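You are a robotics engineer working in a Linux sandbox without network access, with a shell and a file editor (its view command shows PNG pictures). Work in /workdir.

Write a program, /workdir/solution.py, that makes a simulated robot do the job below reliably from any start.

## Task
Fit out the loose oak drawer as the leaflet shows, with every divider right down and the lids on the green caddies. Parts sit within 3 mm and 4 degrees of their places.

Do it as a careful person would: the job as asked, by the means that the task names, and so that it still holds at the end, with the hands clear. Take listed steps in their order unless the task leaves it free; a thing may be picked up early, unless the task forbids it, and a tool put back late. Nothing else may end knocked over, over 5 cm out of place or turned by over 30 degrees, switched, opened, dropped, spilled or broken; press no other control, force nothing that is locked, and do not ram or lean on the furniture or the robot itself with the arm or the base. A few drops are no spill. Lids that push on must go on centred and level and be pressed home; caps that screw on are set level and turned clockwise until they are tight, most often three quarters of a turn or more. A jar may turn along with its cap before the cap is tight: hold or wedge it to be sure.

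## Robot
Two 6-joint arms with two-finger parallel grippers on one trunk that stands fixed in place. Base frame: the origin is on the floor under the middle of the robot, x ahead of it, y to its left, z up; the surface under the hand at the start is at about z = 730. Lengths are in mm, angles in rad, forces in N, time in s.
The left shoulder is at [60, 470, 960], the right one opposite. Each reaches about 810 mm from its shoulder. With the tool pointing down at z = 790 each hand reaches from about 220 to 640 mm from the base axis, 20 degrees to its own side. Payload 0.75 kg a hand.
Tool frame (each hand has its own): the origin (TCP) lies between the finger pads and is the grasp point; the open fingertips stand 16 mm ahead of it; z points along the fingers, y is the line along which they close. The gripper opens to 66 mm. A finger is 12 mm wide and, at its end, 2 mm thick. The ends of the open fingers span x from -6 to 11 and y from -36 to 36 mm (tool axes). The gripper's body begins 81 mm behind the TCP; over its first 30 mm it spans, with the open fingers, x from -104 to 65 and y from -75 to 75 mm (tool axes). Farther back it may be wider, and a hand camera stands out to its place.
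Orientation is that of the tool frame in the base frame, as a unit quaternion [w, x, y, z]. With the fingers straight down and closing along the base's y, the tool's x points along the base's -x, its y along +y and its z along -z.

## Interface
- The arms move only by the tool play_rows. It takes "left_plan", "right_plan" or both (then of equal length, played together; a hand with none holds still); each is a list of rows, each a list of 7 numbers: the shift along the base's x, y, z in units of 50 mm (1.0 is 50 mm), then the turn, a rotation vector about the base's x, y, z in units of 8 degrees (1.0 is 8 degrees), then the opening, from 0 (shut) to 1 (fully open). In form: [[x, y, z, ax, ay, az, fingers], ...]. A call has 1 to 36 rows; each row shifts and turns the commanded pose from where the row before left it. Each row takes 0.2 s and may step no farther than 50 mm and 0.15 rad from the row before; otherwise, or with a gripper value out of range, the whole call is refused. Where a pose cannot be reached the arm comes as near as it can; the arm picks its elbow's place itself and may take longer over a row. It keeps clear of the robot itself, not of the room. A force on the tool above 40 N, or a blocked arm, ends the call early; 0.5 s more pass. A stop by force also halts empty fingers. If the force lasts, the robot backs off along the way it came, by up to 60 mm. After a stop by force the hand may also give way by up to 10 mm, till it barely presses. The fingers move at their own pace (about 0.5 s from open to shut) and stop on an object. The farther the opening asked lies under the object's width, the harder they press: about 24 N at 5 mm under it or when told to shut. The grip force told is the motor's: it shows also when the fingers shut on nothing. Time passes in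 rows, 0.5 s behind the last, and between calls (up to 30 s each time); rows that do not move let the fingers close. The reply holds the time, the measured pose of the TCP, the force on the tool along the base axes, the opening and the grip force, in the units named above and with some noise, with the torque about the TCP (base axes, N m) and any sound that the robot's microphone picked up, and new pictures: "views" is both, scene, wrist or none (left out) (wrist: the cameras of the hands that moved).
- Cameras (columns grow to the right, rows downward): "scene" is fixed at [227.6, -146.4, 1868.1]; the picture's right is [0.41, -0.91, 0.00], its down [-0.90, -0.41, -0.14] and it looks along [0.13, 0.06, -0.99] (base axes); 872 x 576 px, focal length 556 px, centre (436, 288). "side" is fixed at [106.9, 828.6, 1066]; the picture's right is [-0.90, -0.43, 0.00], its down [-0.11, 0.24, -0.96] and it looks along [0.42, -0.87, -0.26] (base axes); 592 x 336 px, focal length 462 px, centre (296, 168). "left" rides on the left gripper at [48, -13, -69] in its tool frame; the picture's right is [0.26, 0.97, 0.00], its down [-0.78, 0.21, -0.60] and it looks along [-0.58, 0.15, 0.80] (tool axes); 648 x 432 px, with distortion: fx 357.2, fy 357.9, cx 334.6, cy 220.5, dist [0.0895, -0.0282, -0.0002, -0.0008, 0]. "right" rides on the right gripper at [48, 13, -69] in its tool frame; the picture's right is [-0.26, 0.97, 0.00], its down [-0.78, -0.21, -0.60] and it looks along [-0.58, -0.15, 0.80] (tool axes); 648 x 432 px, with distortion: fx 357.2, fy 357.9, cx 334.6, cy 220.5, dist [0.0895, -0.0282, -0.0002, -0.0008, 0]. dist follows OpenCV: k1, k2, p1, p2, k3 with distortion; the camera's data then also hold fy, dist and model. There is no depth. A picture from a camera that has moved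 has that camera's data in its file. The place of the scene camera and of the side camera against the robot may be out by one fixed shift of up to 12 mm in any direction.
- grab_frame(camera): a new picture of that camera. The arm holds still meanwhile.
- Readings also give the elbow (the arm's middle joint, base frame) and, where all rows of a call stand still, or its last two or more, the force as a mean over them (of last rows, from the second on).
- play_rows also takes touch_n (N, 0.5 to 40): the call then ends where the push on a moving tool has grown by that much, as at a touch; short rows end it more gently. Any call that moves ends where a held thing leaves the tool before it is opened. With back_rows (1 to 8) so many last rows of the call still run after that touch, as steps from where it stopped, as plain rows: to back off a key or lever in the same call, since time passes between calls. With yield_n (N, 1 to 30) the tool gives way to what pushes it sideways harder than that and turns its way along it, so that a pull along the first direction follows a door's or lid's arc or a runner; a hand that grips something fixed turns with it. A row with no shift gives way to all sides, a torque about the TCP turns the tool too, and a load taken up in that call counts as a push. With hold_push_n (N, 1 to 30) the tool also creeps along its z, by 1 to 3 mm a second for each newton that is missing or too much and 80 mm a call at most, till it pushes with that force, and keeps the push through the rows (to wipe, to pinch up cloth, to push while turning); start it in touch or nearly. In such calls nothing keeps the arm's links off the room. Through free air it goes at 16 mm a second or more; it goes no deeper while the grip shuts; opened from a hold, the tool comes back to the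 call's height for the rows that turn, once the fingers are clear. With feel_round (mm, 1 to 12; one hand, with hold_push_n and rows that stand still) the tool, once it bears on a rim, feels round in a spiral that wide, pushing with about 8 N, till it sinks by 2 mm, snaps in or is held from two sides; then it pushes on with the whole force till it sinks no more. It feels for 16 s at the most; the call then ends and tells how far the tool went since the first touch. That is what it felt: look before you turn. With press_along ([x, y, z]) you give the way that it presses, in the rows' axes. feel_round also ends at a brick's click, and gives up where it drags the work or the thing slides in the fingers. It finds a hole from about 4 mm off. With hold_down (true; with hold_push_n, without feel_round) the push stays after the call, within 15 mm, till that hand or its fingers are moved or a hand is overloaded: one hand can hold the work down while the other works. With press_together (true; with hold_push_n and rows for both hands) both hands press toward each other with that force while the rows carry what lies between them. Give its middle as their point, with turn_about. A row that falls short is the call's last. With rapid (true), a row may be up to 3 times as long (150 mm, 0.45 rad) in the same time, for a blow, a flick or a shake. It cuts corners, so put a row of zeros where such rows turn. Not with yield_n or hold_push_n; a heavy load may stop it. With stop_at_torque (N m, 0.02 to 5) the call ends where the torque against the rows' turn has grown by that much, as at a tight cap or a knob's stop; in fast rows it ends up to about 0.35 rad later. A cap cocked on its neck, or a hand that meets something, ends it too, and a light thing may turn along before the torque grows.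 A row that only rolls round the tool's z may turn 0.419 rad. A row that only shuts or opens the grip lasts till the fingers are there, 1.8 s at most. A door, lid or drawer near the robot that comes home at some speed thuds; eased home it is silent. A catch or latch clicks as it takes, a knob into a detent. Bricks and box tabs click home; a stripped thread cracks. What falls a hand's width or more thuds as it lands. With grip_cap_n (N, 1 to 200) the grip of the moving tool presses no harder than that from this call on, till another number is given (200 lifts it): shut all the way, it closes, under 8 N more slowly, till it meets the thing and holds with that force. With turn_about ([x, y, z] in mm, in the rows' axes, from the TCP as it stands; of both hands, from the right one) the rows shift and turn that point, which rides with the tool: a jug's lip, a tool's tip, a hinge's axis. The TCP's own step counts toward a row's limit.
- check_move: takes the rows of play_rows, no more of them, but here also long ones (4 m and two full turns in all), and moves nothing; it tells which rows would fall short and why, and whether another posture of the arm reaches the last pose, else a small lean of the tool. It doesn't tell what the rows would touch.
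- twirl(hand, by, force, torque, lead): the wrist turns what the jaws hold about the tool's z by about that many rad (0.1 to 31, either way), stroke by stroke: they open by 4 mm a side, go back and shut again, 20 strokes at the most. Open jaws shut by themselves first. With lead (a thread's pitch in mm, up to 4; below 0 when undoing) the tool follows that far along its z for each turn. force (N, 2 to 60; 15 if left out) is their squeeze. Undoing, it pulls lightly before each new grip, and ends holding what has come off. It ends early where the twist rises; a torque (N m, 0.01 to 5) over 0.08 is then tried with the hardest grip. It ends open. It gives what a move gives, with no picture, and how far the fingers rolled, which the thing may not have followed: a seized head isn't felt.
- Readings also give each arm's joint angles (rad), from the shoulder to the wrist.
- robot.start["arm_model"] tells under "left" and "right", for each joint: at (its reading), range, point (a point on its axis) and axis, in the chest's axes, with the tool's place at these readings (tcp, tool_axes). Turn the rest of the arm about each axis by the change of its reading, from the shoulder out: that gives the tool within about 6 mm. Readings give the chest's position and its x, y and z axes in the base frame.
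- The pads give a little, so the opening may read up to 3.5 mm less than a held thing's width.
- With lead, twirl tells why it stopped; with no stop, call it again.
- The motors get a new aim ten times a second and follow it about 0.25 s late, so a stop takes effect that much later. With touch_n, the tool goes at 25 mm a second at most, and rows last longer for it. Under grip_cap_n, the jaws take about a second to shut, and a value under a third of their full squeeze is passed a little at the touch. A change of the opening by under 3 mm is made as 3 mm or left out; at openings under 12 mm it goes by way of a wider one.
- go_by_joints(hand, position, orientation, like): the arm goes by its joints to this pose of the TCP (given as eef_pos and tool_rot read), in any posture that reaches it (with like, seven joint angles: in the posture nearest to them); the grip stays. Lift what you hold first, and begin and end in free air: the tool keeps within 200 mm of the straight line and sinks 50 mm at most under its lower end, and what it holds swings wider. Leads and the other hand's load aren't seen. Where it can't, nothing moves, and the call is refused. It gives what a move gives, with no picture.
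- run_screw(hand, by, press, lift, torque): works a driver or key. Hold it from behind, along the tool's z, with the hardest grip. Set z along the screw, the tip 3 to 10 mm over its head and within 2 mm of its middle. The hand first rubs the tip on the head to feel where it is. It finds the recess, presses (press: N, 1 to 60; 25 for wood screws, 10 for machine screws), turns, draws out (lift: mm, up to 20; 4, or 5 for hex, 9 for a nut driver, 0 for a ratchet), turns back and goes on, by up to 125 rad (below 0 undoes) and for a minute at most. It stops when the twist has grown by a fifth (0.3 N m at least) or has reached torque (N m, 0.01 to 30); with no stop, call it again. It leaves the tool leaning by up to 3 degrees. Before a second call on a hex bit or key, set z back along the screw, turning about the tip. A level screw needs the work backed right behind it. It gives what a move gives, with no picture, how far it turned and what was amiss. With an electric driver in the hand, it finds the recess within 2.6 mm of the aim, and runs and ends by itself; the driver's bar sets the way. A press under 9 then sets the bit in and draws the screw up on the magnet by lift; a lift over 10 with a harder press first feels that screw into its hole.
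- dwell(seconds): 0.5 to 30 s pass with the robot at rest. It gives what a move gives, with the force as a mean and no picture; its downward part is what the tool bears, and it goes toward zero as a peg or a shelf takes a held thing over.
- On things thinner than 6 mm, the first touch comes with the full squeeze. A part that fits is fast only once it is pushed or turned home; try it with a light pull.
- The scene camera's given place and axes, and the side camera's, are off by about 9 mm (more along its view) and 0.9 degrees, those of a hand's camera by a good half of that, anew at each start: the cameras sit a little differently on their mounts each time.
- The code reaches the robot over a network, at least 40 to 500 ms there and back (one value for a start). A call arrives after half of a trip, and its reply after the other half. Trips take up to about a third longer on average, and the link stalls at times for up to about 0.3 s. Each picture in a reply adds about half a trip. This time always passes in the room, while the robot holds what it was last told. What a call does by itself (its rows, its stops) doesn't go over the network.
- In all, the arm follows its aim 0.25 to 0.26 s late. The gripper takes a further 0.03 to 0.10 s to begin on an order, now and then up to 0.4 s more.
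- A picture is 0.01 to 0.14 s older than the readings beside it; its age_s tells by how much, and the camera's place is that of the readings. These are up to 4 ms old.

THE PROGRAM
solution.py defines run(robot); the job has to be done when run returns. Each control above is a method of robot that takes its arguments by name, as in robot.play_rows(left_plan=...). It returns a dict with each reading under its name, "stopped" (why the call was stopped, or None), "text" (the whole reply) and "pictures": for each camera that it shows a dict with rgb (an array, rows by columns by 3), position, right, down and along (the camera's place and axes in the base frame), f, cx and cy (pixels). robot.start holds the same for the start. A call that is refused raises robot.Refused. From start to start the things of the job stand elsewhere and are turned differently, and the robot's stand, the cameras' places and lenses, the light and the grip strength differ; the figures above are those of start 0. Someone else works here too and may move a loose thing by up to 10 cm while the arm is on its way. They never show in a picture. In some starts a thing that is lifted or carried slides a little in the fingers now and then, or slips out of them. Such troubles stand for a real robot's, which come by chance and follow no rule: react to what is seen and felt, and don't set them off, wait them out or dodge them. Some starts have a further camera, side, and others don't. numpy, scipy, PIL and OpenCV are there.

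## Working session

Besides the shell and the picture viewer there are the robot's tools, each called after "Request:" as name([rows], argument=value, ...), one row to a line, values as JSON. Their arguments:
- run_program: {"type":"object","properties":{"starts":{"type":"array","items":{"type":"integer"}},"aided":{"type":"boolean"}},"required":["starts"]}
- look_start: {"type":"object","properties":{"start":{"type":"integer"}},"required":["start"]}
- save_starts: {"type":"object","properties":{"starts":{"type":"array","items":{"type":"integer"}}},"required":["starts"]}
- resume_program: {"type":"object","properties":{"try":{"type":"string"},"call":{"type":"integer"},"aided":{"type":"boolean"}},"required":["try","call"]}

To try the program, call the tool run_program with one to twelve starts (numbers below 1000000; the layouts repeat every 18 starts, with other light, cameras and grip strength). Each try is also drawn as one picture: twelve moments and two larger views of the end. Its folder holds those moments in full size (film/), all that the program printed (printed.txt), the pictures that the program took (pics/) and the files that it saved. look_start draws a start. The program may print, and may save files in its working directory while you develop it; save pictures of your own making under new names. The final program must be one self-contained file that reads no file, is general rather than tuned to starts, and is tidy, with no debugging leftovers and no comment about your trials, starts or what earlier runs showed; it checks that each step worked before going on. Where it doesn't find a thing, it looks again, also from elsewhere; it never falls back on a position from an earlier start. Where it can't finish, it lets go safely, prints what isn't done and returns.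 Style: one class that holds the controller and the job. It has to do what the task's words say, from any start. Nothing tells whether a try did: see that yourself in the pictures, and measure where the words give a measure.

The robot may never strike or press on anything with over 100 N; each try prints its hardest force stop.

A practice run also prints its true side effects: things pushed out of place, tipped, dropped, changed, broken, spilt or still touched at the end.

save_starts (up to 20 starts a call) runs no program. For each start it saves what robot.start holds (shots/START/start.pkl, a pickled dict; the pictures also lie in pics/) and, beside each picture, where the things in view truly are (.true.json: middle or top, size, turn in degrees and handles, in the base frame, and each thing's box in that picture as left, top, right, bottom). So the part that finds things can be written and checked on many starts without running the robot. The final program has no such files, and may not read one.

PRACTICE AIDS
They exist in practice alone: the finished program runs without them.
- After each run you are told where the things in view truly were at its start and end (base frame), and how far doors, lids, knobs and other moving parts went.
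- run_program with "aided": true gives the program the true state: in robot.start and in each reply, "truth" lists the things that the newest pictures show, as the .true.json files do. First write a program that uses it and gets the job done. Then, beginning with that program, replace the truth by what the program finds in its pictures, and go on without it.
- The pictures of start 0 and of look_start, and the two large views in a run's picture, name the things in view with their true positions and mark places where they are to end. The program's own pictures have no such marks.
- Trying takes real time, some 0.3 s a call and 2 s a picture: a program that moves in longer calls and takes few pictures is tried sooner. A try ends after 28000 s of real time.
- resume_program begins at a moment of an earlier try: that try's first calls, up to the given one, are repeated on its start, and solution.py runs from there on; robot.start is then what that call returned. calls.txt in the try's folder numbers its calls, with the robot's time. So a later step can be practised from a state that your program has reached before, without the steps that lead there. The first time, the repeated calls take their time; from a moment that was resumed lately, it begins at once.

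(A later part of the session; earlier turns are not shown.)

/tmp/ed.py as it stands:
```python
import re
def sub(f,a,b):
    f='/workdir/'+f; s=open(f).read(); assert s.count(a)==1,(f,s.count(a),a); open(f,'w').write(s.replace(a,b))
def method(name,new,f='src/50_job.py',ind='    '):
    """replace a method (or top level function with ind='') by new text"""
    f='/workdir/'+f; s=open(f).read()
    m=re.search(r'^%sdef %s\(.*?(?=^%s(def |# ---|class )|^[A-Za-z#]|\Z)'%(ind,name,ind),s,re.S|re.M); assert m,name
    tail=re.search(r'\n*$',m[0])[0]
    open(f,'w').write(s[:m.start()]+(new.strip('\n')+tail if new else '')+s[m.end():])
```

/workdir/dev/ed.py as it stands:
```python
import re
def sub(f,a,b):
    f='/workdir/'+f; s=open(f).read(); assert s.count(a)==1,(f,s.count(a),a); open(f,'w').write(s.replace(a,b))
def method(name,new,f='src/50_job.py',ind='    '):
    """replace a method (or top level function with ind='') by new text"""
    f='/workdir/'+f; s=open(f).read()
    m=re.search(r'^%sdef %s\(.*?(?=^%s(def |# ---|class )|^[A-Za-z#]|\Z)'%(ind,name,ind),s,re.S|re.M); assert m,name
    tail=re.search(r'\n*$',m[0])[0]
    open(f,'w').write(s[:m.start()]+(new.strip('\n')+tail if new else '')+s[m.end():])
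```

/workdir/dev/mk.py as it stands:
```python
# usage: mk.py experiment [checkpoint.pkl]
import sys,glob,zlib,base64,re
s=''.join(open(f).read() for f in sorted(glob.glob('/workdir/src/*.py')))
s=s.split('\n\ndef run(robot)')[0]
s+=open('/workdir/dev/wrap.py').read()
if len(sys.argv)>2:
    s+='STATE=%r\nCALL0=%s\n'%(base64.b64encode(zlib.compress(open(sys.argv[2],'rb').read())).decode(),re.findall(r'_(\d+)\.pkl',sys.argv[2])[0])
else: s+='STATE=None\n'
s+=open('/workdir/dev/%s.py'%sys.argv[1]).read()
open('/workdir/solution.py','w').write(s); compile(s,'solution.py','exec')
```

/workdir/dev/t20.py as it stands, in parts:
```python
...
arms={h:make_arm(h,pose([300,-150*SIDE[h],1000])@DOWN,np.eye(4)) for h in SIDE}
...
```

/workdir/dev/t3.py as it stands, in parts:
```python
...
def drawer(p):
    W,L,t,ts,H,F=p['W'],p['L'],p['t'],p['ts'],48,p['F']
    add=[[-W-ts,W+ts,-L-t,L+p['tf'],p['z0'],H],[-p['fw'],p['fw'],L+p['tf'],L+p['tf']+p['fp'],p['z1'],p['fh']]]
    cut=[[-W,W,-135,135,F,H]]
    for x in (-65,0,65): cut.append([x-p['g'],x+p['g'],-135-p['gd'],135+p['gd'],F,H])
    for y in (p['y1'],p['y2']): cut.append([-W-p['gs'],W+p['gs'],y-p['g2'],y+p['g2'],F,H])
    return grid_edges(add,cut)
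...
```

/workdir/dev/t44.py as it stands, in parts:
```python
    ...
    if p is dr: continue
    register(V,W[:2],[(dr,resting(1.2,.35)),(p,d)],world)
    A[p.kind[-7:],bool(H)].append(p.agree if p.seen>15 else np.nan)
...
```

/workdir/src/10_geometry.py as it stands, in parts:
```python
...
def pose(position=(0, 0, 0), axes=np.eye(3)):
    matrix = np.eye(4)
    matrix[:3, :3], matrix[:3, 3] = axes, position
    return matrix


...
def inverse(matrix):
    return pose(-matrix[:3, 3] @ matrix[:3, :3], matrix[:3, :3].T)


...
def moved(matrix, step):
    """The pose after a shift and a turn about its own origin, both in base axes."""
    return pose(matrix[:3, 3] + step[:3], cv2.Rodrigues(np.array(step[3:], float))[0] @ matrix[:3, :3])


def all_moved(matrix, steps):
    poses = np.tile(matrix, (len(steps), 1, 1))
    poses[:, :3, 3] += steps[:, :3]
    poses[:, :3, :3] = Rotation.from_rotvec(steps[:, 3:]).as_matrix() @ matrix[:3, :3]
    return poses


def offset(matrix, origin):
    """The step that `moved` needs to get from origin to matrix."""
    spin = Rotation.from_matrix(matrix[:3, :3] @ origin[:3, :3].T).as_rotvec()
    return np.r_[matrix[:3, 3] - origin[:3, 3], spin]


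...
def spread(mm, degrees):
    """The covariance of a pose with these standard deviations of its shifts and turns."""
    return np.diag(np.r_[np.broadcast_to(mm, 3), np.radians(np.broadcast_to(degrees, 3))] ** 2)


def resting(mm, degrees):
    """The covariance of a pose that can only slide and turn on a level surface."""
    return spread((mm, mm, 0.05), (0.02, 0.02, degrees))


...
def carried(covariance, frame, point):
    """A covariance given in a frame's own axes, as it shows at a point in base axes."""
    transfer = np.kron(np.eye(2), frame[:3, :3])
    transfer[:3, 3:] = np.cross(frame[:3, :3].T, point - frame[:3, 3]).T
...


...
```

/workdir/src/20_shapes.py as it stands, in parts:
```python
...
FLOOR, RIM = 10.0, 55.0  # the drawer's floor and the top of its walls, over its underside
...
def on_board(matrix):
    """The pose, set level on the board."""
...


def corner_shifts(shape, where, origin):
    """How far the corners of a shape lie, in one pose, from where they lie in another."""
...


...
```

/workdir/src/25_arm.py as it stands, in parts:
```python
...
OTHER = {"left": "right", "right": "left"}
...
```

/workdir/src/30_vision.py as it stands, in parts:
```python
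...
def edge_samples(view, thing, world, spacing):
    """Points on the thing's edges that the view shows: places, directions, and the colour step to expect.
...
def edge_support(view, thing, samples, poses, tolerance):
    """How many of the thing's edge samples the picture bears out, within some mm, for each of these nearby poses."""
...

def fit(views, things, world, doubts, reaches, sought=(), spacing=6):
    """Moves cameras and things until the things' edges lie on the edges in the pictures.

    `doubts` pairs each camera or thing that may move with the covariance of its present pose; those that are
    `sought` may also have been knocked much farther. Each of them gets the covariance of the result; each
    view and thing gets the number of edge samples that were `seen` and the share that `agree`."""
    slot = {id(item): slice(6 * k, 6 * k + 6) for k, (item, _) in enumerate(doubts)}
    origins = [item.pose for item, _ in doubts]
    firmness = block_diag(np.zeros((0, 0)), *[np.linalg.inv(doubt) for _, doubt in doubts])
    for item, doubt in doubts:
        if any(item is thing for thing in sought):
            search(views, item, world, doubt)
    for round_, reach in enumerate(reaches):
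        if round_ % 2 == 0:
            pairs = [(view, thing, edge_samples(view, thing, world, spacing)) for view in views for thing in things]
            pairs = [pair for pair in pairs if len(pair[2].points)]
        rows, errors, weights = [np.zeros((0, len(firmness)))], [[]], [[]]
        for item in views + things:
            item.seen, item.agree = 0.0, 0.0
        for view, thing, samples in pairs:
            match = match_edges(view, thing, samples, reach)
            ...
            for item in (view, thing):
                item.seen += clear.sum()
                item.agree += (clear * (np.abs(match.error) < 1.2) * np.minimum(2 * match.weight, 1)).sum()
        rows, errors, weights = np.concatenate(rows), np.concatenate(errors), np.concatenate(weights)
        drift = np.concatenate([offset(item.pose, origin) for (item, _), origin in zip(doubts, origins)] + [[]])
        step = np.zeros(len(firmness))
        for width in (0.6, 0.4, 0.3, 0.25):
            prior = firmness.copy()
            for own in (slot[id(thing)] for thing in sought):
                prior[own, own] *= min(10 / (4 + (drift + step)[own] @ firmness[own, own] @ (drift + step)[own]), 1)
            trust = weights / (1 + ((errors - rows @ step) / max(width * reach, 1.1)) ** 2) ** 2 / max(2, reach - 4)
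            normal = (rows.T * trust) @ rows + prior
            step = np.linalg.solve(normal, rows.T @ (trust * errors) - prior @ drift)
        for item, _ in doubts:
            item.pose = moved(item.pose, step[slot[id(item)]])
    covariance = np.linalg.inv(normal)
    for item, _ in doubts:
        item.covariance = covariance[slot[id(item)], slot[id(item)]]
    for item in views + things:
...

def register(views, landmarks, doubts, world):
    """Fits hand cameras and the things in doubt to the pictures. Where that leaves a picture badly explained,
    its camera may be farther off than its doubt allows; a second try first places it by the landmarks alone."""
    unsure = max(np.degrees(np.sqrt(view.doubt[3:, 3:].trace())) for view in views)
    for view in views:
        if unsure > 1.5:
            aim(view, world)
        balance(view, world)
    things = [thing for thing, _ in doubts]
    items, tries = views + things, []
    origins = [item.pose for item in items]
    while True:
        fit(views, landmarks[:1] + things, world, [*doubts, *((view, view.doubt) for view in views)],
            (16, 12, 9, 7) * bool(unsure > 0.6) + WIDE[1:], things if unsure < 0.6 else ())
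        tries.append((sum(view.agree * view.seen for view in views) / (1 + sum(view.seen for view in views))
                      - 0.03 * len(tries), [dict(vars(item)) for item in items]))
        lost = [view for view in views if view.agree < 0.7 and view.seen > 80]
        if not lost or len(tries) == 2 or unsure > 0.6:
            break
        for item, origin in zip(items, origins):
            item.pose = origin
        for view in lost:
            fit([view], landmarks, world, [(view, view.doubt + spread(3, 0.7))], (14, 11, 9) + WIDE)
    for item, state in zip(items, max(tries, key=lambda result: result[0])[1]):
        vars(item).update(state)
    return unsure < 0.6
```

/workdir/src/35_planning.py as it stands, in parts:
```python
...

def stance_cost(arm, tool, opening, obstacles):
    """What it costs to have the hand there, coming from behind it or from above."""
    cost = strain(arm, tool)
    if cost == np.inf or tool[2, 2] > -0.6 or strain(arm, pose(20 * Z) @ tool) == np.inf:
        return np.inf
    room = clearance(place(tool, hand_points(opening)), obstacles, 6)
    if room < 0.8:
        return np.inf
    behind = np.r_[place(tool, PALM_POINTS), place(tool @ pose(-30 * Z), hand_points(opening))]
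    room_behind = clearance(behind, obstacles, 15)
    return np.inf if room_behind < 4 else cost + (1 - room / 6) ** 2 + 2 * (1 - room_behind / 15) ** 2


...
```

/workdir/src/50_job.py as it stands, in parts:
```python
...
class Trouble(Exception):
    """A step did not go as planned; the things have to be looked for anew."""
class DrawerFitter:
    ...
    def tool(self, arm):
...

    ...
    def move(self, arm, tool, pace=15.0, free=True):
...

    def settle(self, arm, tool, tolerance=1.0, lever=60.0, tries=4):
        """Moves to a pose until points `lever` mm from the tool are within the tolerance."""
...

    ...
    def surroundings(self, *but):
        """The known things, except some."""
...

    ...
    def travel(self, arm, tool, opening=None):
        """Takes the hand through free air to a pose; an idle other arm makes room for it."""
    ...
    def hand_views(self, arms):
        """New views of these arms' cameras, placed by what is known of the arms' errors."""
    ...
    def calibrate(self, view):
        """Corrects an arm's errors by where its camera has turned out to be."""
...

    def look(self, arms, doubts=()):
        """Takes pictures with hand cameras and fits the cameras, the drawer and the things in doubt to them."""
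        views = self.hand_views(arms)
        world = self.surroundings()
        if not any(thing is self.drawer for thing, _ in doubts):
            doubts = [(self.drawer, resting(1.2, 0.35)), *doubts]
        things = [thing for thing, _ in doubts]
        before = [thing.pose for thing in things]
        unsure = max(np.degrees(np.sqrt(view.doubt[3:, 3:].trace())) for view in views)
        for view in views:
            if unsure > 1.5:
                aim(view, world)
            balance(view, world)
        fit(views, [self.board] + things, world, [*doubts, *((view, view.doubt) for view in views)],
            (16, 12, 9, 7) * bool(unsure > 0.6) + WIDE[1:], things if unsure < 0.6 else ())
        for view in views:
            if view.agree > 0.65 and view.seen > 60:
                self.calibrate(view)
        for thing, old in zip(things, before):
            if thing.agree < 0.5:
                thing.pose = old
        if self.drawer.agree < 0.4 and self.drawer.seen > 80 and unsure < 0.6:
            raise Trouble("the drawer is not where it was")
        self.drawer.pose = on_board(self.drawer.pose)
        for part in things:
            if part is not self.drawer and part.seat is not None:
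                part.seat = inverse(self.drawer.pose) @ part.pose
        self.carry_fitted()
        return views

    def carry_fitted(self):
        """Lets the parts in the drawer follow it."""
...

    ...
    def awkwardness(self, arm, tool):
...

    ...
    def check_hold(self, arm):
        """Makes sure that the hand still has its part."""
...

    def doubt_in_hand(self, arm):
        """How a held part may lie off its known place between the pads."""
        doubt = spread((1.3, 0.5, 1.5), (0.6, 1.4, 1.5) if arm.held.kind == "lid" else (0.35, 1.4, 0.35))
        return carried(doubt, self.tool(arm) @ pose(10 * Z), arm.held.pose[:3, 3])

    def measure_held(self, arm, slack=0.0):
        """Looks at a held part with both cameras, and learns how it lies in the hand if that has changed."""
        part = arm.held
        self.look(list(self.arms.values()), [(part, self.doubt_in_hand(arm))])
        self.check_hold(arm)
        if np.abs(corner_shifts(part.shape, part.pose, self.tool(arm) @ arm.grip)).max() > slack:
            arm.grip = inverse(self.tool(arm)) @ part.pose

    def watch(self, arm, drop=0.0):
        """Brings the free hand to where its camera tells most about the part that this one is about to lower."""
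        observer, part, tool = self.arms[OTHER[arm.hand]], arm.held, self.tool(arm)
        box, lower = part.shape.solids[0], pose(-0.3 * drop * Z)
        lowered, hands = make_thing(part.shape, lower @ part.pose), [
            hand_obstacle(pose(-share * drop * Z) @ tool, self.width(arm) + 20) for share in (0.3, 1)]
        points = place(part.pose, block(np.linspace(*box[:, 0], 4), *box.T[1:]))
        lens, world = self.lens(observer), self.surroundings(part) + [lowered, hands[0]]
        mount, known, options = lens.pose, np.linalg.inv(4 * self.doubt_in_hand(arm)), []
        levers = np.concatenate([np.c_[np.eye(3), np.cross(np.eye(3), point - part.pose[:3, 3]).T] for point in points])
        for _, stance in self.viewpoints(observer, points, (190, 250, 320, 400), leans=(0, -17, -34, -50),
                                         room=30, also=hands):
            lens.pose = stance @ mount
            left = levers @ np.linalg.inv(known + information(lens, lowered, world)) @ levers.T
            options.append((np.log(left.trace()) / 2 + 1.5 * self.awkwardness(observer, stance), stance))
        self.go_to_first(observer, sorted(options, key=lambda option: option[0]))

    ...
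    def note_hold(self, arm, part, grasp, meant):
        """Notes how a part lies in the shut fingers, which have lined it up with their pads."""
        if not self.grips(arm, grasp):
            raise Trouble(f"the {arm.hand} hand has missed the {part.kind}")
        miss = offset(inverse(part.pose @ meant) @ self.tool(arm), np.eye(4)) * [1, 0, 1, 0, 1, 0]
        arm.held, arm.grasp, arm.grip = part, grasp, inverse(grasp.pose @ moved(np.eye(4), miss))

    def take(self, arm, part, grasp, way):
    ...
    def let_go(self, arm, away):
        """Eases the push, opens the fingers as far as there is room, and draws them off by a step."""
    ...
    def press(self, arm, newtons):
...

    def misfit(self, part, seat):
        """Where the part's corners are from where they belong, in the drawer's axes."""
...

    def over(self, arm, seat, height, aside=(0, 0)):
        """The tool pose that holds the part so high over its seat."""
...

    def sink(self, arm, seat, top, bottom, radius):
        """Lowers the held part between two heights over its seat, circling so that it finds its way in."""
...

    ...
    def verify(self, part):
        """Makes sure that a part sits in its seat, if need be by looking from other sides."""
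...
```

View /workdir/pics/a.png

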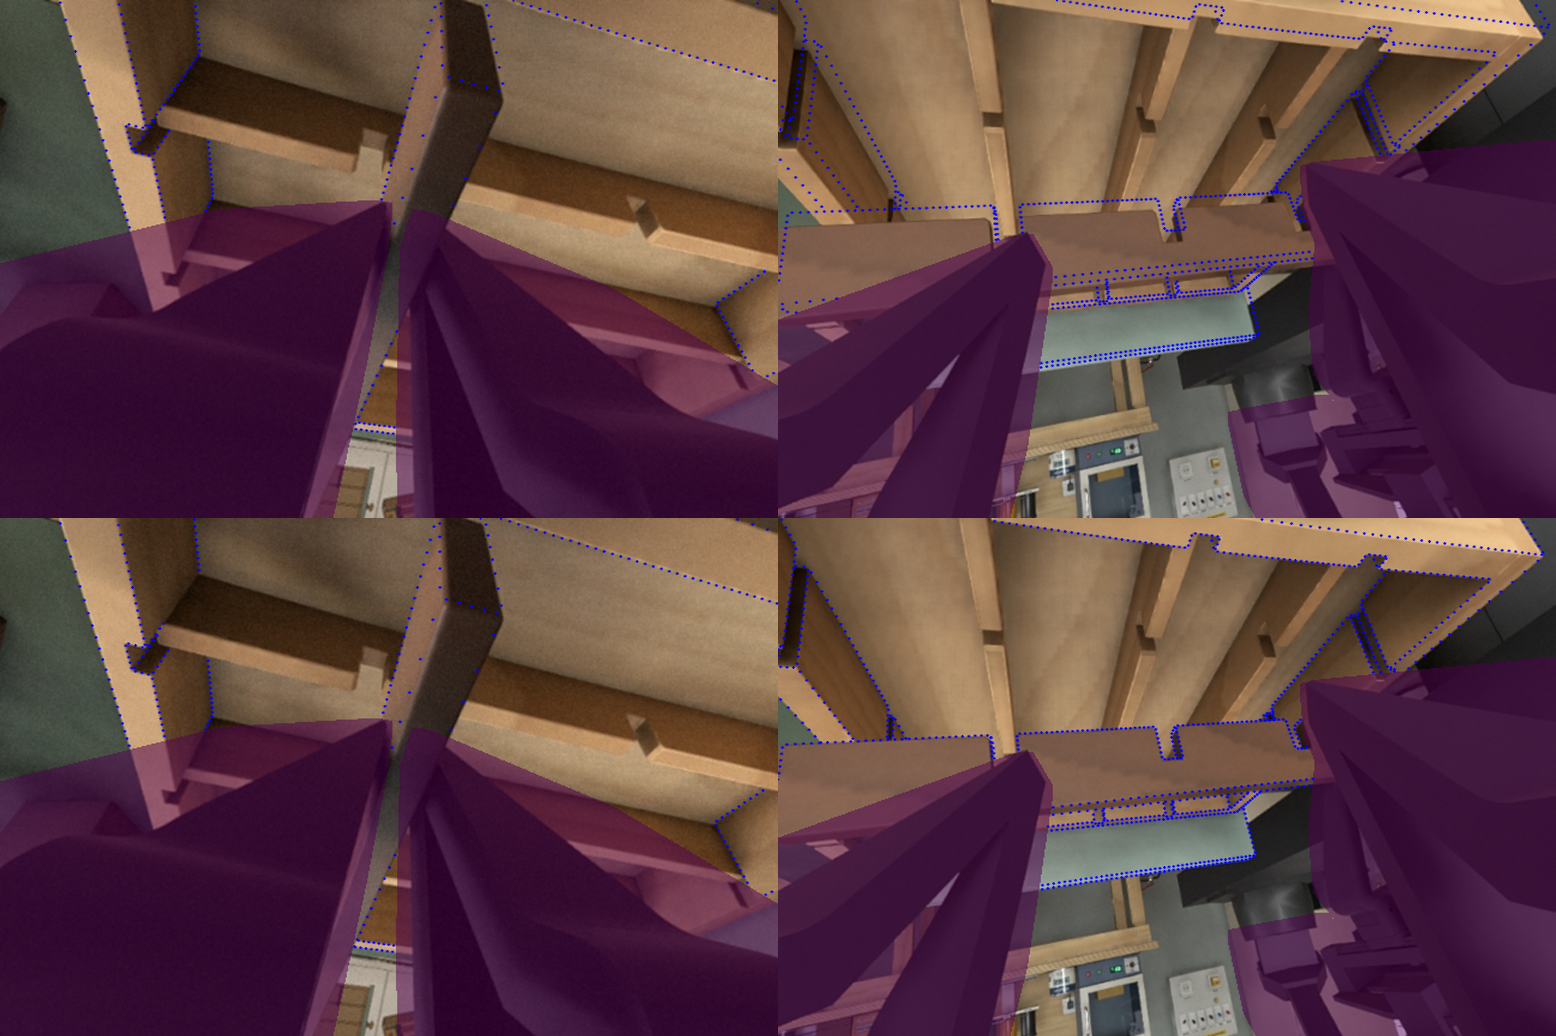

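```bash
cd /workdir; cat > /tmp/e.py <<'E'
exec(open('dev/ed.py').read())
method('search','''
def search(views, thing, world, doubt, knock):
    """Moves a thing to the pose that the edges in the pictures bear out best: within its doubt, or as far
    beyond that as a knock may have taken it."""
    random, origin, found = np.random.default_rng(0), thing.pose, []
    root, firmness = np.linalg.cholesky(3 * doubt + knock), np.linalg.inv([doubt, doubt + knock])
    stages = [(1.3, 2.5, 2000), (0.5, 1.7, 900), (0.25, 1.1, 500), (0.1, 0.7, 300)]
    for first in (0, 2):
        kept, thing.pose = np.zeros((1, 6)), origin
        for width, tolerance, count in stages[first:]:
            noise = random.normal(size=(count, 6)) * random.choice([0.5, 1, 1.5], (count, 1))
            steps = np.r_[kept, np.resize(kept, (count, 6)) + width * noise @ root.T]
            near, far = (steps @ firmness * steps).sum(2)
            poses, score = all_moved(origin, steps), -1.5 * np.log1p(near / 9) - 0.25 * far
            for view in views:
                samples = edge_samples(view, thing, world, 9)
                if len(samples.points):
                    score += edge_support(view, thing, samples, poses, tolerance)
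            order = np.argsort(-score)
            kept, thing.pose = steps[order[:int(40 * width) + 3]], poses[order[0]]
        found.append((score.max(), thing.pose))
    thing.pose = max(found, key=lambda result: result[0])[1]
''','src/30_vision.py','')
f='src/30_vision.py'
sub(f,'''reaches, sought=(), spacing=6):''','''reaches, knocks=(), spacing=6):''')
sub(f,'''    `doubts` pairs each camera or thing that may move with the covariance of its present pose; those that are
    `sought` may also have been knocked much farther. Each of them gets the covariance of the result; each
    view and thing gets the number of edge samples that were `seen` and the share that `agree`."""''',
'''    `doubts` pairs each camera or thing that may move with the covariance of its present pose; for the first of
    them, `knocks` tell how much farther they may have been knocked. Each gets the covariance of the result;
    each view and thing gets the number of edge samples that were `seen` and the share that `agree`."""''')
sub(f,'''    for item, doubt in doubts:
        if any(item is thing for thing in sought):
            search(views, item, world, doubt)
''','''    for (thing, doubt), knock in zip(doubts, knocks):
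        search(views, thing, world, doubt, knock)
''')
sub(f,'''            for own in (slot[id(thing)] for thing in sought):
                prior[own, own] *= min(10 / (4 + (drift + step)[own] @ firmness[own, own] @ (drift + step)[own]), 1)
''','''            for own, (_, doubt), knock in zip(slot.values(), doubts, knocks):
                surprise = (drift + step)[own] @ firmness[own, own] @ (drift + step)[own]
                prior[own, own] = np.linalg.inv(doubt + knock * np.clip((surprise - 6) / 90, 0, 1))
''')
sub(f,'''def register(views, landmarks, doubts, world):''','''def register(views, landmarks, doubts, knocks, world):''')
sub(f,'''things if unsure < 0.6 else ())''','''knocks * bool(unsure < 0.6))''')
f='src/50_job.py'
method('look','''
    def look(self, arms, doubts=()):
        """Takes pictures with hand cameras and fits the cameras, the drawer and the things in doubt to them."""
        views = self.hand_views(arms)
        if not any(thing is self.drawer for thing, _ in doubts):
            doubts = [(self.drawer, resting(1.2, 0.35)), *doubts]
        things = [thing for thing, _ in doubts]
        before = [thing.pose for thing in things]
        slips = {id(arm.held): self.in_hand(arm, spread((4.5, 0, 5), (0, 5, 0))) for arm in arms if arm.held}
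        knocks = [slips.get(id(thing), 8 * doubt) for thing, doubt in doubts]
        calibrated = register(views, [self.board, self.drawer], doubts, knocks, self.surroundings())
        for view in views:
            if view.agree > 0.62 and view.seen > 60:
                self.calibrate(view)
        for thing, old in zip(things, before):
            if thing.agree < 0.45:
                thing.pose = old
        if self.drawer.agree < 0.4 and self.drawer.seen > 80 and calibrated:
            raise Trouble("the drawer is not where it was")
        self.drawer.pose = on_board(self.drawer.pose)
        for part in things:
            if part is not self.drawer and part.seat is not None:
                part.seat = inverse(self.drawer.pose) @ part.pose
        self.carry_fitted()
        return views
''')
method('doubt_in_hand','''
    def in_hand(self, arm, covariance):
        """A covariance of the held part that is given at the pads, in base axes."""
        return carried(covariance, self.tool(arm) @ pose(10 * Z), arm.held.pose[:3, 3])

    def doubt_in_hand(self, arm):
        """How a held part may lie off its known place between the pads."""
        return self.in_hand(arm, spread((1.3, 0.8, 1.5), (0.8, 1.4, 3) if arm.held.kind == "lid" else (0.45, 1.4, 0.45)))
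''')
method('measure_held','''
    def measure_held(self, arm, slack=0.0):
        """Looks at a held part with both cameras, and learns how it lies in the hand if that has changed."""
        part, grip = arm.held, arm.grip
        arm.grip = lined_up(arm.grasp, inverse(grip @ arm.grasp.pose), 0.6)
        self.look(list(self.arms.values()), [(part, self.doubt_in_hand(arm))])
        self.check_hold(arm)
        changed = np.abs(corner_shifts(part.shape, part.pose, self.tool(arm) @ grip)).max() > slack
        arm.grip = inverse(self.tool(arm)) @ part.pose if changed else grip
''')
sub(f,'''        miss = offset(inverse(part.pose @ meant) @ self.tool(arm), np.eye(4)) * [1, 0, 1, 0, 1, 0]
        arm.held, arm.grasp, arm.grip = part, grasp, inverse(grasp.pose @ moved(np.eye(4), miss))
''','''        arm.held, arm.grasp, arm.grip = part, grasp, lined_up(grasp, inverse(part.pose @ meant) @ self.tool(arm))
''')
sub('src/35_planning.py','''def stance_cost(''','''def lined_up(grasp, miss, share=0.0):
    """A part's pose in the tool's frame when the tool is off its grasp by `miss`; the pads leave only a share
    of what lies across them."""
    return inverse(grasp.pose @ moved(np.eye(4), offset(miss, np.eye(4)) * np.resize([1, share], 6)))


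def stance_cost(''')
sub('dev/t44.py','''    register(V,W[:2],[(dr,resting(1.2,.35)),(p,d)],world)''','''    if H: d,kn=[carried(x,H[0]@pose(10*Z),p.pose[:3,3]) for x in (spread((1.3,.8,1.5),(.8,1.4,3) if p.kind=='lid' else (.45,1.4,.45)),spread((4.5,0,5),(0,5,0)))]
    if run=='023_start19' and 178<c['call']<261: continue
    register(V,W[:2],[(dr,resting(1.2,.35)),(p,d)],[8*resting(1.2,.35),kn if H else 8*d],world)''')
E
python3 /tmp/e.py; timeout 550 python3 dev/t44.py 023_start19,023_start20 > /tmp/a.txt & timeout 550 python3 dev/t44.py 023_start18,023_start21; wait; cat /tmp/a.txt
```

```text
t18 349 green 0.67 [ 2. -0.  0.], t21 380 walnu 0.68 [ 3. -0.  0.], t21 382 walnu 0.83 [ 3.  0. -0.], t21 406 walnu 0.72 [ 3.  1. -0.], t21 413 walnu 0.74 [ 3. -1.  1.], 
123 s
one-slot divider 15 [0.62 0.6  0.24 0.33 0.94] [0.61 0.61 0.24 0.38 0.94 0.  ]
lane divider 30 [0.38 0.31 0.33 0.27 0.9 ] [0.5  0.34 0.37 0.34 0.9  0.  ]
long divider 24 [0.44 0.38 0.19 0.27 0.78] [0.47 0.38 0.29 0.3  0.77 0.  ]
short divider 32 [0.36 0.48 0.36 0.44 0.83] [0.44 0.57 0.51 0.53 0.82 0.  ]
green caddy 28 [0.73 0.43 0.18 0.43 0.8 ] [0.89 0.57 0.25 0.68 0.77 0.04]
walnut caddy 28 [0.83 0.47 0.31 0.58 0.78] [1.24 0.54 0.31 0.81 0.77 0.14]
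lid 16 [0.48 0.65 0.24 0.25 0.85] [0.76 0.75 0.34 0.3  0.83 0.  ]
{('divider', False): [0.52, 0.59, 0.92], ('divider', True): [0.59, 0.77, 0.85], ('n caddy', False): [0.79, 0.86, 0.94], ('n caddy', True): [0.56, 0.59, 0.78], ('t caddy', False): [0.71, 0.71, 0.85], ('t caddy', True): [0.62, 0.65, 0.76], ('lid', False): [0.67, 0.68, 0.85], ('lid', True): [0.68, 0.71, 0.88]}
t19 448 green 0.77 [-1. -4.  2.], t19 500 green 0.47 [-3. -1.  1.], t19 543 walnu 0.70 [-0.  2. -1.], t20 371 walnu 0.61 [ 3.  0. -4.], t20 381 walnu 0.88 [ 3.  0. -0.], t20 383 walnu 0.81 [ 3.  0. -0.], t20 385 walnu 0.88 [ 3.  1. -0.], t20 390 walnu 0.81 [ 3. -0.  0.], 
123 s
one-slot divider 20 [1.15 0.54 0.34 0.44 0.89] [1.08 0.54 0.37 0.4  0.9  0.  ]
lane divider 28 [0.51 0.55 0.17 0.26 0.91] [0.52 0.56 0.24 0.29 0.9  0.  ]
long divider 18 [0.38 0.73 0.48 0.34 0.83] [0.5  0.73 0.51 0.4  0.82 0.  ]
short divider 32 [0.27 0.74 0.48 0.32 0.74] [0.35 0.81 0.61 0.37 0.75 0.  ]
green caddy 28 [0.95 0.49 0.35 0.57 0.78] [1.02 0.83 0.5  0.77 0.75 0.07]
walnut caddy 30 [1.04 0.41 0.42 0.78 0.74] [1.31 0.63 0.74 1.   0.73 0.2 ]
lid 16 [0.72 0.89 0.21 0.27 0.88] [0.78 0.86 0.27 0.37 0.85 0.  ]
{('divider', False): [0.68, 0.72, 0.89], ('divider', True): [0.52, 0.69, 0.84], ('n caddy', False): [0.67, 0.72, 0.89], ('n caddy', True): [0.47, 0.55, 0.78], ('t caddy', False): [0.7, 0.73, 0.81], ('t caddy', True): [0.56, 0.62, 0.72], ('lid', False): [0.69, 0.78, 0.91], ('lid', True): [0.6, 0.77, 0.88]}
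```

```bash
cd /workdir; cat > /tmp/e.py <<'E'
exec(open('dev/ed.py').read())
f='src/50_job.py'
method('put_in','''
    def lower(self, arm, seat, level, home):
        """Works the held part down from a height over its seat; tells whether it has come within `home` of it."""
        part, blocked, radius = arm.held, True, 2.0
        lever = part.shape.bounds[1, 0]
        while radius < 4:
            if blocked:
                self.move(arm, self.over(arm, seat, level + 5), free=False)
                self.settle(arm, self.over(arm, seat, level + 5), 2.0, lever, 1)
                self.measure_held(arm)
                self.settle(arm, self.over(arm, seat, level + 1), 1.0, lever, 3)
            goal = level - 14 if level > 14 else -3
            self.sink(arm, seat, level, goal, radius if goal > 0 or blocked else 0)
            self.measure_held(arm, 2.5)
            highest = self.misfit(part, seat)[:, 2].max()
            if goal < 0 and highest < home:
                return True
            blocked = highest > max(goal, 0) + 7 or goal < 0
            level, radius = (highest + 4, radius + 0.55) if blocked else (goal, radius)
        return False

    def put_in(self, arm, seat):
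        """Lowers the held part into its seat, under the eye of the other hand, and lets it go."""
        part, stances = arm.held, []
        level, home, force = (10.0, 3.5, 16.0) if part.kind == "lid" else (RIM - FLOOR + 4, 8.0, 8.0)
        self.travel(arm, self.over(arm, seat, level + 30))
        for _ in range(3):
            self.check_hold(arm)
            self.watch(arm, level + 30, stances)
            self.measure_held(arm)
            if self.lower(arm, seat, level, home):
                break
            self.move(arm, self.over(arm, seat, level + 30), free=False)
            stances.append(self.tool(self.arms[OTHER[arm.hand]]))
        else:
            raise Trouble(f"the {part.kind} does not go in")
        self.press(arm, force)
        self.let_go(arm, 45 * Z)
        part.seat = seat
        self.carry_fitted()
        self.verify(part)
''')
sub(f,'''    def watch(self, arm, drop=0.0):
        """Brings the free hand to where its camera tells most about the part that this one is about to lower."""''',
'''    def watch(self, arm, drop=0.0, tried=()):
        """Brings the free hand to a new stance where its camera tells most about the part in this one."""''')
sub(f,'''            options.append((np.log(left.trace()) / 2 + 1.5 * self.awkwardness(observer, stance), stance))''',
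'''            repeats = sum(np.linalg.norm(offset(stance, other)[3:]) < 0.7 for other in tried)
            options.append((np.log(left.trace()) / 2 + 1.5 * self.awkwardness(observer, stance) + repeats, stance))''')
sub(f,'''        if thing.agree < 0.5:
            raise Trouble(f"the {thing.kind} is not where it was")''','''        if thing.agree < 0.45:
            raise Trouble(f"the {thing.kind} is not where it was")''')
E
python3 /tmp/e.py; python3 dev/mk.py x0; cat dev/t20.py | cut -c1-250; python3 - <<'E'
import cv2,numpy as np
ims=[cv2.imread(f'/workdir/shots/{s}/pics/000_scene.png') for s in (4,13)]
cv2.imwrite('/workdir/pics/a.png',np.hstack([cv2.resize(i[20:400,100:800],None,fx=1.15,fy=1.15,interpolation=cv2.INTER_CUBIC) for i in ims]))
E
```

```text
exec(open('dev/lib.py').read())
import time
G={k:grasps_on(s) for k,s in SHAPES.items() if k not in('drawer','board')}
arms={h:make_arm(h,pose([300,-150*SIDE[h],1000])@DOWN,np.eye(4)) for h in SIDE}
for s in map(int,sys.argv[1:]):
    T=truth(s); board=[t for t in T if t.kind=='board'][0]; dr=[t for t in T if t.kind=='drawer'][0]
    fixed=[board,make_thing(TABLE,board.pose),make_thing(BACKDROP,board.pose),dr]
    parts=[t for t in T if t.kind in G]
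    for p in parts:
        if p.tilt>80: p.pose=p.pose@turn(X,90)
    home=dr.pose.copy(); line=[]; t0=time.time()
    for step in STEPS:
        for kind,P in step:
            c=[p for p in parts if p.kind==kind and not hasattr(p,'done')]
            if not c: line.append('missing'); continue
            p=c[0]; obs=fixed+[q for q in parts if q is not p]; res=[]
            for sh in (0,90,125):
                dr.pose=pose(-X*sh)@home
                for q in parts:
                    if hasattr(q,'done'): q.pose=dr.pose@q.done
                st=ways_to_pick(arms,p,G[kind],obs); ro=''
                if min([w.cost for w in st.values()]+[9])>2: st=ways_to_pick(arms,p,G[kind],obs,True); ro='*'
                en=ways_to_put(arms,G[kind],[Record(pose=dr.pose@P@y) for y in p.shape.symmetries],obs)
                r,cost=find_route(arms,G[kind],st,en)
                res.append((cost,'%s@%d %s%s %.1f'%(kind[:2],sh,ro,''.join(h[0] for h,_ in r) if r else '-%d/%d'%(len(st),len(en)),cost)))
                if cost<2.5: break
            b=min(res)
            if b[0]>1.5 or '@0' not in b[1]: line.append(b[1] if b[0]<6 else str([r[1] for r in res]))
            p.done=P
    print(s,home[:2,3],'|'.join(line),'%.0fs'%(time.time()-t0),flush=True)
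```

View /workdir/pics/a.png

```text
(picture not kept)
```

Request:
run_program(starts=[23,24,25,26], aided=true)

```text
start 23: the program ran to its end; ended at 1352 s after 569 calls; force stops 0; side effects: none; picture: runs/024_start23/film.png
truly, at the start (base frame, mm): lane divider middle [517.0, 275.0, 759.0], turned 0.0 degrees; one-slot divider middle [517.0, 165.0, 759.0], turned 0.0 degrees; lane divider middle [517.0, 220.0, 759.0], turned 0.0 degrees; long walnut divider middle [597.0, 359.0, 755.0], turned 13.0 degrees; short walnut divider middle [565.0, -266.0, 755.0], turned 172.0 degrees; short walnut divider middle [633.0, -433.0, 755.0], turned 35.0 degrees; painted caddy middle [376.0, -308.0, 768.0], turned -7.0 degrees; walnut caddy middle [390.0, -452.0, 768.0], turned -31.0 degrees; walnut caddy middle [487.0, -469.0, 768.0], turned -83.0 degrees; painted caddy middle [550.0, -390.0, 768.0], turned -175.0 degrees; caddy lid middle [453.0, -545.0, 754.0], turned 79.0 degrees; caddy lid middle [649.0, -520.0, 754.0], turned -50.0 degrees; loose oak drawer middle [520.0, -75.0, 789.0], turned 180.0 degrees; drawer kit board middle [525.0, -90.0, 741.0], turned -90.0 degrees
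truly, at the end (base frame, mm): lane divider middle [454.0, -93.0, 765.0], turned -91.0 degrees; one-slot divider middle [520.0, -94.0, 765.0], turned -91.0 degrees; lane divider middle [584.0, -95.0, 765.0], turned -91.0 degrees; long walnut divider middle [518.0, -168.0, 765.0], turned 179.0 degrees; short walnut divider middle [612.0, -66.0, 765.0], turned 179.0 degrees; short walnut divider middle [427.0, -63.0, 765.0], turned -1.0 degrees; painted caddy middle [419.0, -198.0, 778.0], turned 89.0 degrees; walnut caddy middle [485.0, -201.0, 778.0], turned -1.0 degrees; walnut caddy middle [549.0, -200.0, 778.0], turned -91.0 degrees; painted caddy middle [613.0, -203.0, 778.0], turned -91.0 degrees; caddy lid middle [614.0, -203.0, 815.0], turned 179.0 degrees; caddy lid middle [418.0, -199.0, 815.0], turned -91.0 degrees
truly, parts that move: way bar (green end pushed in: it drives in; red: o slides from -5 (shut) to 5 (open) mm: 5 at the start, 5 to 5 on the way, 5 at the end; electric cross screwdriver shaft turns from 0 (shut) to 360 (open) degrees: 0 at the start, 0 to 0 on the way, 0 at the end
The drawer is fitted out.

start 24: the program ran to its end; ended at 1153 s after 484 calls; force stops 0; side effects: none; picture: runs/024_start24/film.png
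truly, at the start (base frame, mm): lane divider middle [467.0, 325.0, 759.0], turned 0.0 degrees; one-slot divider middle [467.0, 215.0, 759.0], turned 0.0 degrees; lane divider middle [467.0, 270.0, 759.0], turned 0.0 degrees; long walnut divider middle [531.0, 416.0, 755.0], turned 173.0 degrees; short walnut divider middle [580.0, -265.0, 759.0], turned 0.0 degrees; short walnut divider middle [628.0, -377.0, 755.0], turned -1.0 degrees; painted caddy middle [321.0, -344.0, 768.0], turned 82.0 degrees; walnut caddy middle [437.0, -260.0, 768.0], turned -177.0 degrees; walnut caddy middle [320.0, -444.0, 768.0], turned -102.0 degrees; painted caddy middle [307.0, -246.0, 768.0], turned 7.0 degrees; caddy lid middle [416.0, -480.0, 754.0], turned 27.0 degrees; caddy lid middle [509.0, -430.0, 754.0], turned -4.0 degrees; loose oak drawer middle [470.0, -25.0, 789.0], turned 180.0 degrees; drawer kit board middle [475.0, -40.0, 741.0], turned -90.0 degrees; electric cross screwdriver middle [729.0, -267.0, 889.0], turned -90.0 degrees
truly, at the end (base frame, mm): lane divider middle [404.0, -48.0, 765.0], turned -90.0 degrees; one-slot divider middle [469.0, -48.0, 765.0], turned -90.0 degrees; lane divider middle [534.0, -48.0, 765.0], turned -90.0 degrees; long walnut divider middle [469.0, -122.0, 765.0], turned 180.0 degrees; short walnut divider middle [376.0, -18.0, 765.0], turned 0.0 degrees; short walnut divider middle [562.0, -18.0, 765.0], turned 180.0 degrees; painted caddy middle [565.0, -156.0, 778.0], turned 0.0 degrees; walnut caddy middle [502.0, -154.0, 778.0], turned 180.0 degrees; walnut caddy middle [435.0, -156.0, 778.0], turned 90.0 degrees; painted caddy middle [372.0, -155.0, 778.0], turned 90.0 degrees; caddy lid middle [372.0, -155.0,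 815.0], turned 0.0 degrees; caddy lid middle [565.0, -155.0, 815.0], turned 180.0 degrees
truly, parts that move: way bar (green end pushed in: it drives in; red: o slides from -5 (shut) to 5 (open) mm: 5 at the start, 5 to 5 on the way, 5 at the end; electric cross screwdriver shaft turns from 0 (shut) to 360 (open) degrees: 0 at the start, 0 to 0 on the way, 0 at the end
The drawer is fitted out.

start 25: the program ran to its end; ended at 1150 s after 481 calls; force stops 0; side effects: none; picture: runs/024_start25/film.png
truly, at the start (base frame, mm): lane divider middle [467.0, 275.0, 759.0], turned 0.0 degrees; one-slot divider middle [467.0, 165.0, 759.0], turned 0.0 degrees; lane divider middle [467.0, 220.0, 759.0], turned 0.0 degrees; long walnut divider middle [467.0, 330.0, 759.0], turned 0.0 degrees; short walnut divider middle [580.0, -315.0, 759.0], turned 0.0 degrees; short walnut divider middle [615.0, -444.0, 755.0], turned -110.0 degrees; painted caddy middle [529.0, -549.0, 768.0], turned 89.0 degrees; walnut caddy middle [496.0, -336.0, 768.0], turned -77.0 degrees; walnut caddy middle [381.0, -305.0, 768.0], turned 43.0 degrees; painted caddy middle [454.0, -427.0, 768.0], turned -138.0 degrees; caddy lid middle [344.0, -504.0, 754.0], turned 159.0 degrees; caddy lid middle [545.0, -475.0, 754.0], turned -82.0 degrees; loose oak drawer middle [470.0, -75.0, 789.0], turned 180.0 degrees; drawer kit board middle [475.0, -90.0, 741.0], turned -90.0 degrees
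truly, at the end (base frame, mm): lane divider middle [405.0, -98.0, 765.0], turned -90.0 degrees; one-slot divider middle [470.0, -98.0, 765.0], turned -90.0 degrees; lane divider middle [536.0, -98.0, 765.0], turned -90.0 degrees; long walnut divider middle [470.0, -172.0, 765.0], turned 0.0 degrees; short walnut divider middle [378.0, -68.0, 765.0], turned 0.0 degrees; short walnut divider middle [563.0, -67.0, 765.0], turned 180.0 degrees; painted caddy middle [372.0, -204.0, 778.0], turned 179.0 degrees; walnut caddy middle [504.0, -205.0, 778.0], turned 90.0 degrees; walnut caddy middle [437.0, -205.0, 778.0], turned -91.0 degrees; painted caddy middle [569.0, -202.0, 778.0], turned -180.0 degrees; caddy lid middle [371.0, -204.0, 815.0], turned 89.0 degrees; caddy lid middle [569.0, -202.0, 815.0], turned 0.0 degrees
truly, parts that move: way bar (green end pushed in: it drives in; red: o slides from -5 (shut) to 5 (open) mm: 5 at the start, 5 to 5 on the way, 5 at the end; electric cross screwdriver shaft turns from 0 (shut) to 360 (open) degrees: 0 at the start, 0 to 0 on the way, 0 at the end
The drawer is fitted out.

start 26: the program ran to its end; ended at 490 s after 139 calls; force stops 0; side effects: none; picture: runs/024_start26/film.png
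truly, at the start (base frame, mm): lane divider middle [517.0, 375.0, 759.0], turned 0.0 degrees; one-slot divider middle [517.0, 265.0, 759.0], turned 0.0 degrees; lane divider middle [517.0, 320.0, 759.0], turned 0.0 degrees; long walnut divider middle [454.0, 468.0, 755.0], turned -15.0 degrees; short walnut divider middle [623.0, -179.0, 755.0], turned 174.0 degrees; short walnut divider middle [630.0, -275.0, 759.0], turned 0.0 degrees; painted caddy middle [383.0, -269.0, 768.0], turned -41.0 degrees; walnut caddy middle [690.0, -340.0, 768.0], turned -128.0 degrees; walnut caddy middle [485.0, -231.0, 768.0], turned -116.0 degrees; painted caddy middle [563.0, -467.0, 765.0], turned 8.0 degrees; caddy lid middle [363.0, -384.0, 754.0], turned 25.0 degrees; caddy lid middle [588.0, -349.0, 754.0], turned 46.0 degrees; loose oak drawer middle [520.0, 26.0, 789.0], turned -180.0 degrees; drawer kit board middle [525.0, 10.0, 741.0], turned -90.0 degrees
truly, at the end (base frame, mm): lane divider middle [517.0, 375.0, 759.0], turned 0.0 degrees; one-slot divider middle [520.0, 1.0, 765.0], turned -90.0 degrees; lane divider middle [517.0, 320.0, 759.0], turned 0.0 degrees; long walnut divider middle [454.0, 468.0, 755.0], turned -15.0 degrees; short walnut divider middle [623.0, -179.0, 755.0], turned 174.0 degrees; short walnut divider middle [630.0, -275.0, 759.0], turned 0.0 degrees; painted caddy middle [383.0, -269.0, 768.0], turned -41.0 degrees; walnut caddy middle [690.0, -340.0, 768.0], turned -128.0 degrees; walnut caddy middle [485.0, -231.0, 768.0], turned -116.0 degrees; painted caddy middle [563.0, -468.0, 765.0], turned 7.0 degrees; caddy lid middle [363.0, -384.0, 754.0], turned 25.0 degrees; caddy lid middle [588.0, -349.0, 754.0], turned 46.0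 degrees
truly, parts that move: way bar (green end pushed in: it drives in; red: o slides from -5 (shut) to 5 (open) mm: 5 at the start, 5 to 5 on the way, 5 at the end; electric cross screwdriver shaft turns from 0 (shut) to 360 (open) degrees: 0 at the start, 0 to 0 on the way, 0 at the end
Trouble: neither hand can take the drawer.
Trouble: neither hand can take the drawer.
Trouble: neither hand can take the drawer.
Trouble: neither hand can take the drawer.
Trouble: neither hand can take the drawer.
Trouble: neither hand can take the drawer.
Trouble: neither hand can take the drawer.
Trouble: neither hand can take the drawer.
'too many troubles')
                           ^^^^^^^^^^^^^^^^^^^^^^^^^^^^^^^^^^^^^^^
RuntimeError: too many troubles
```

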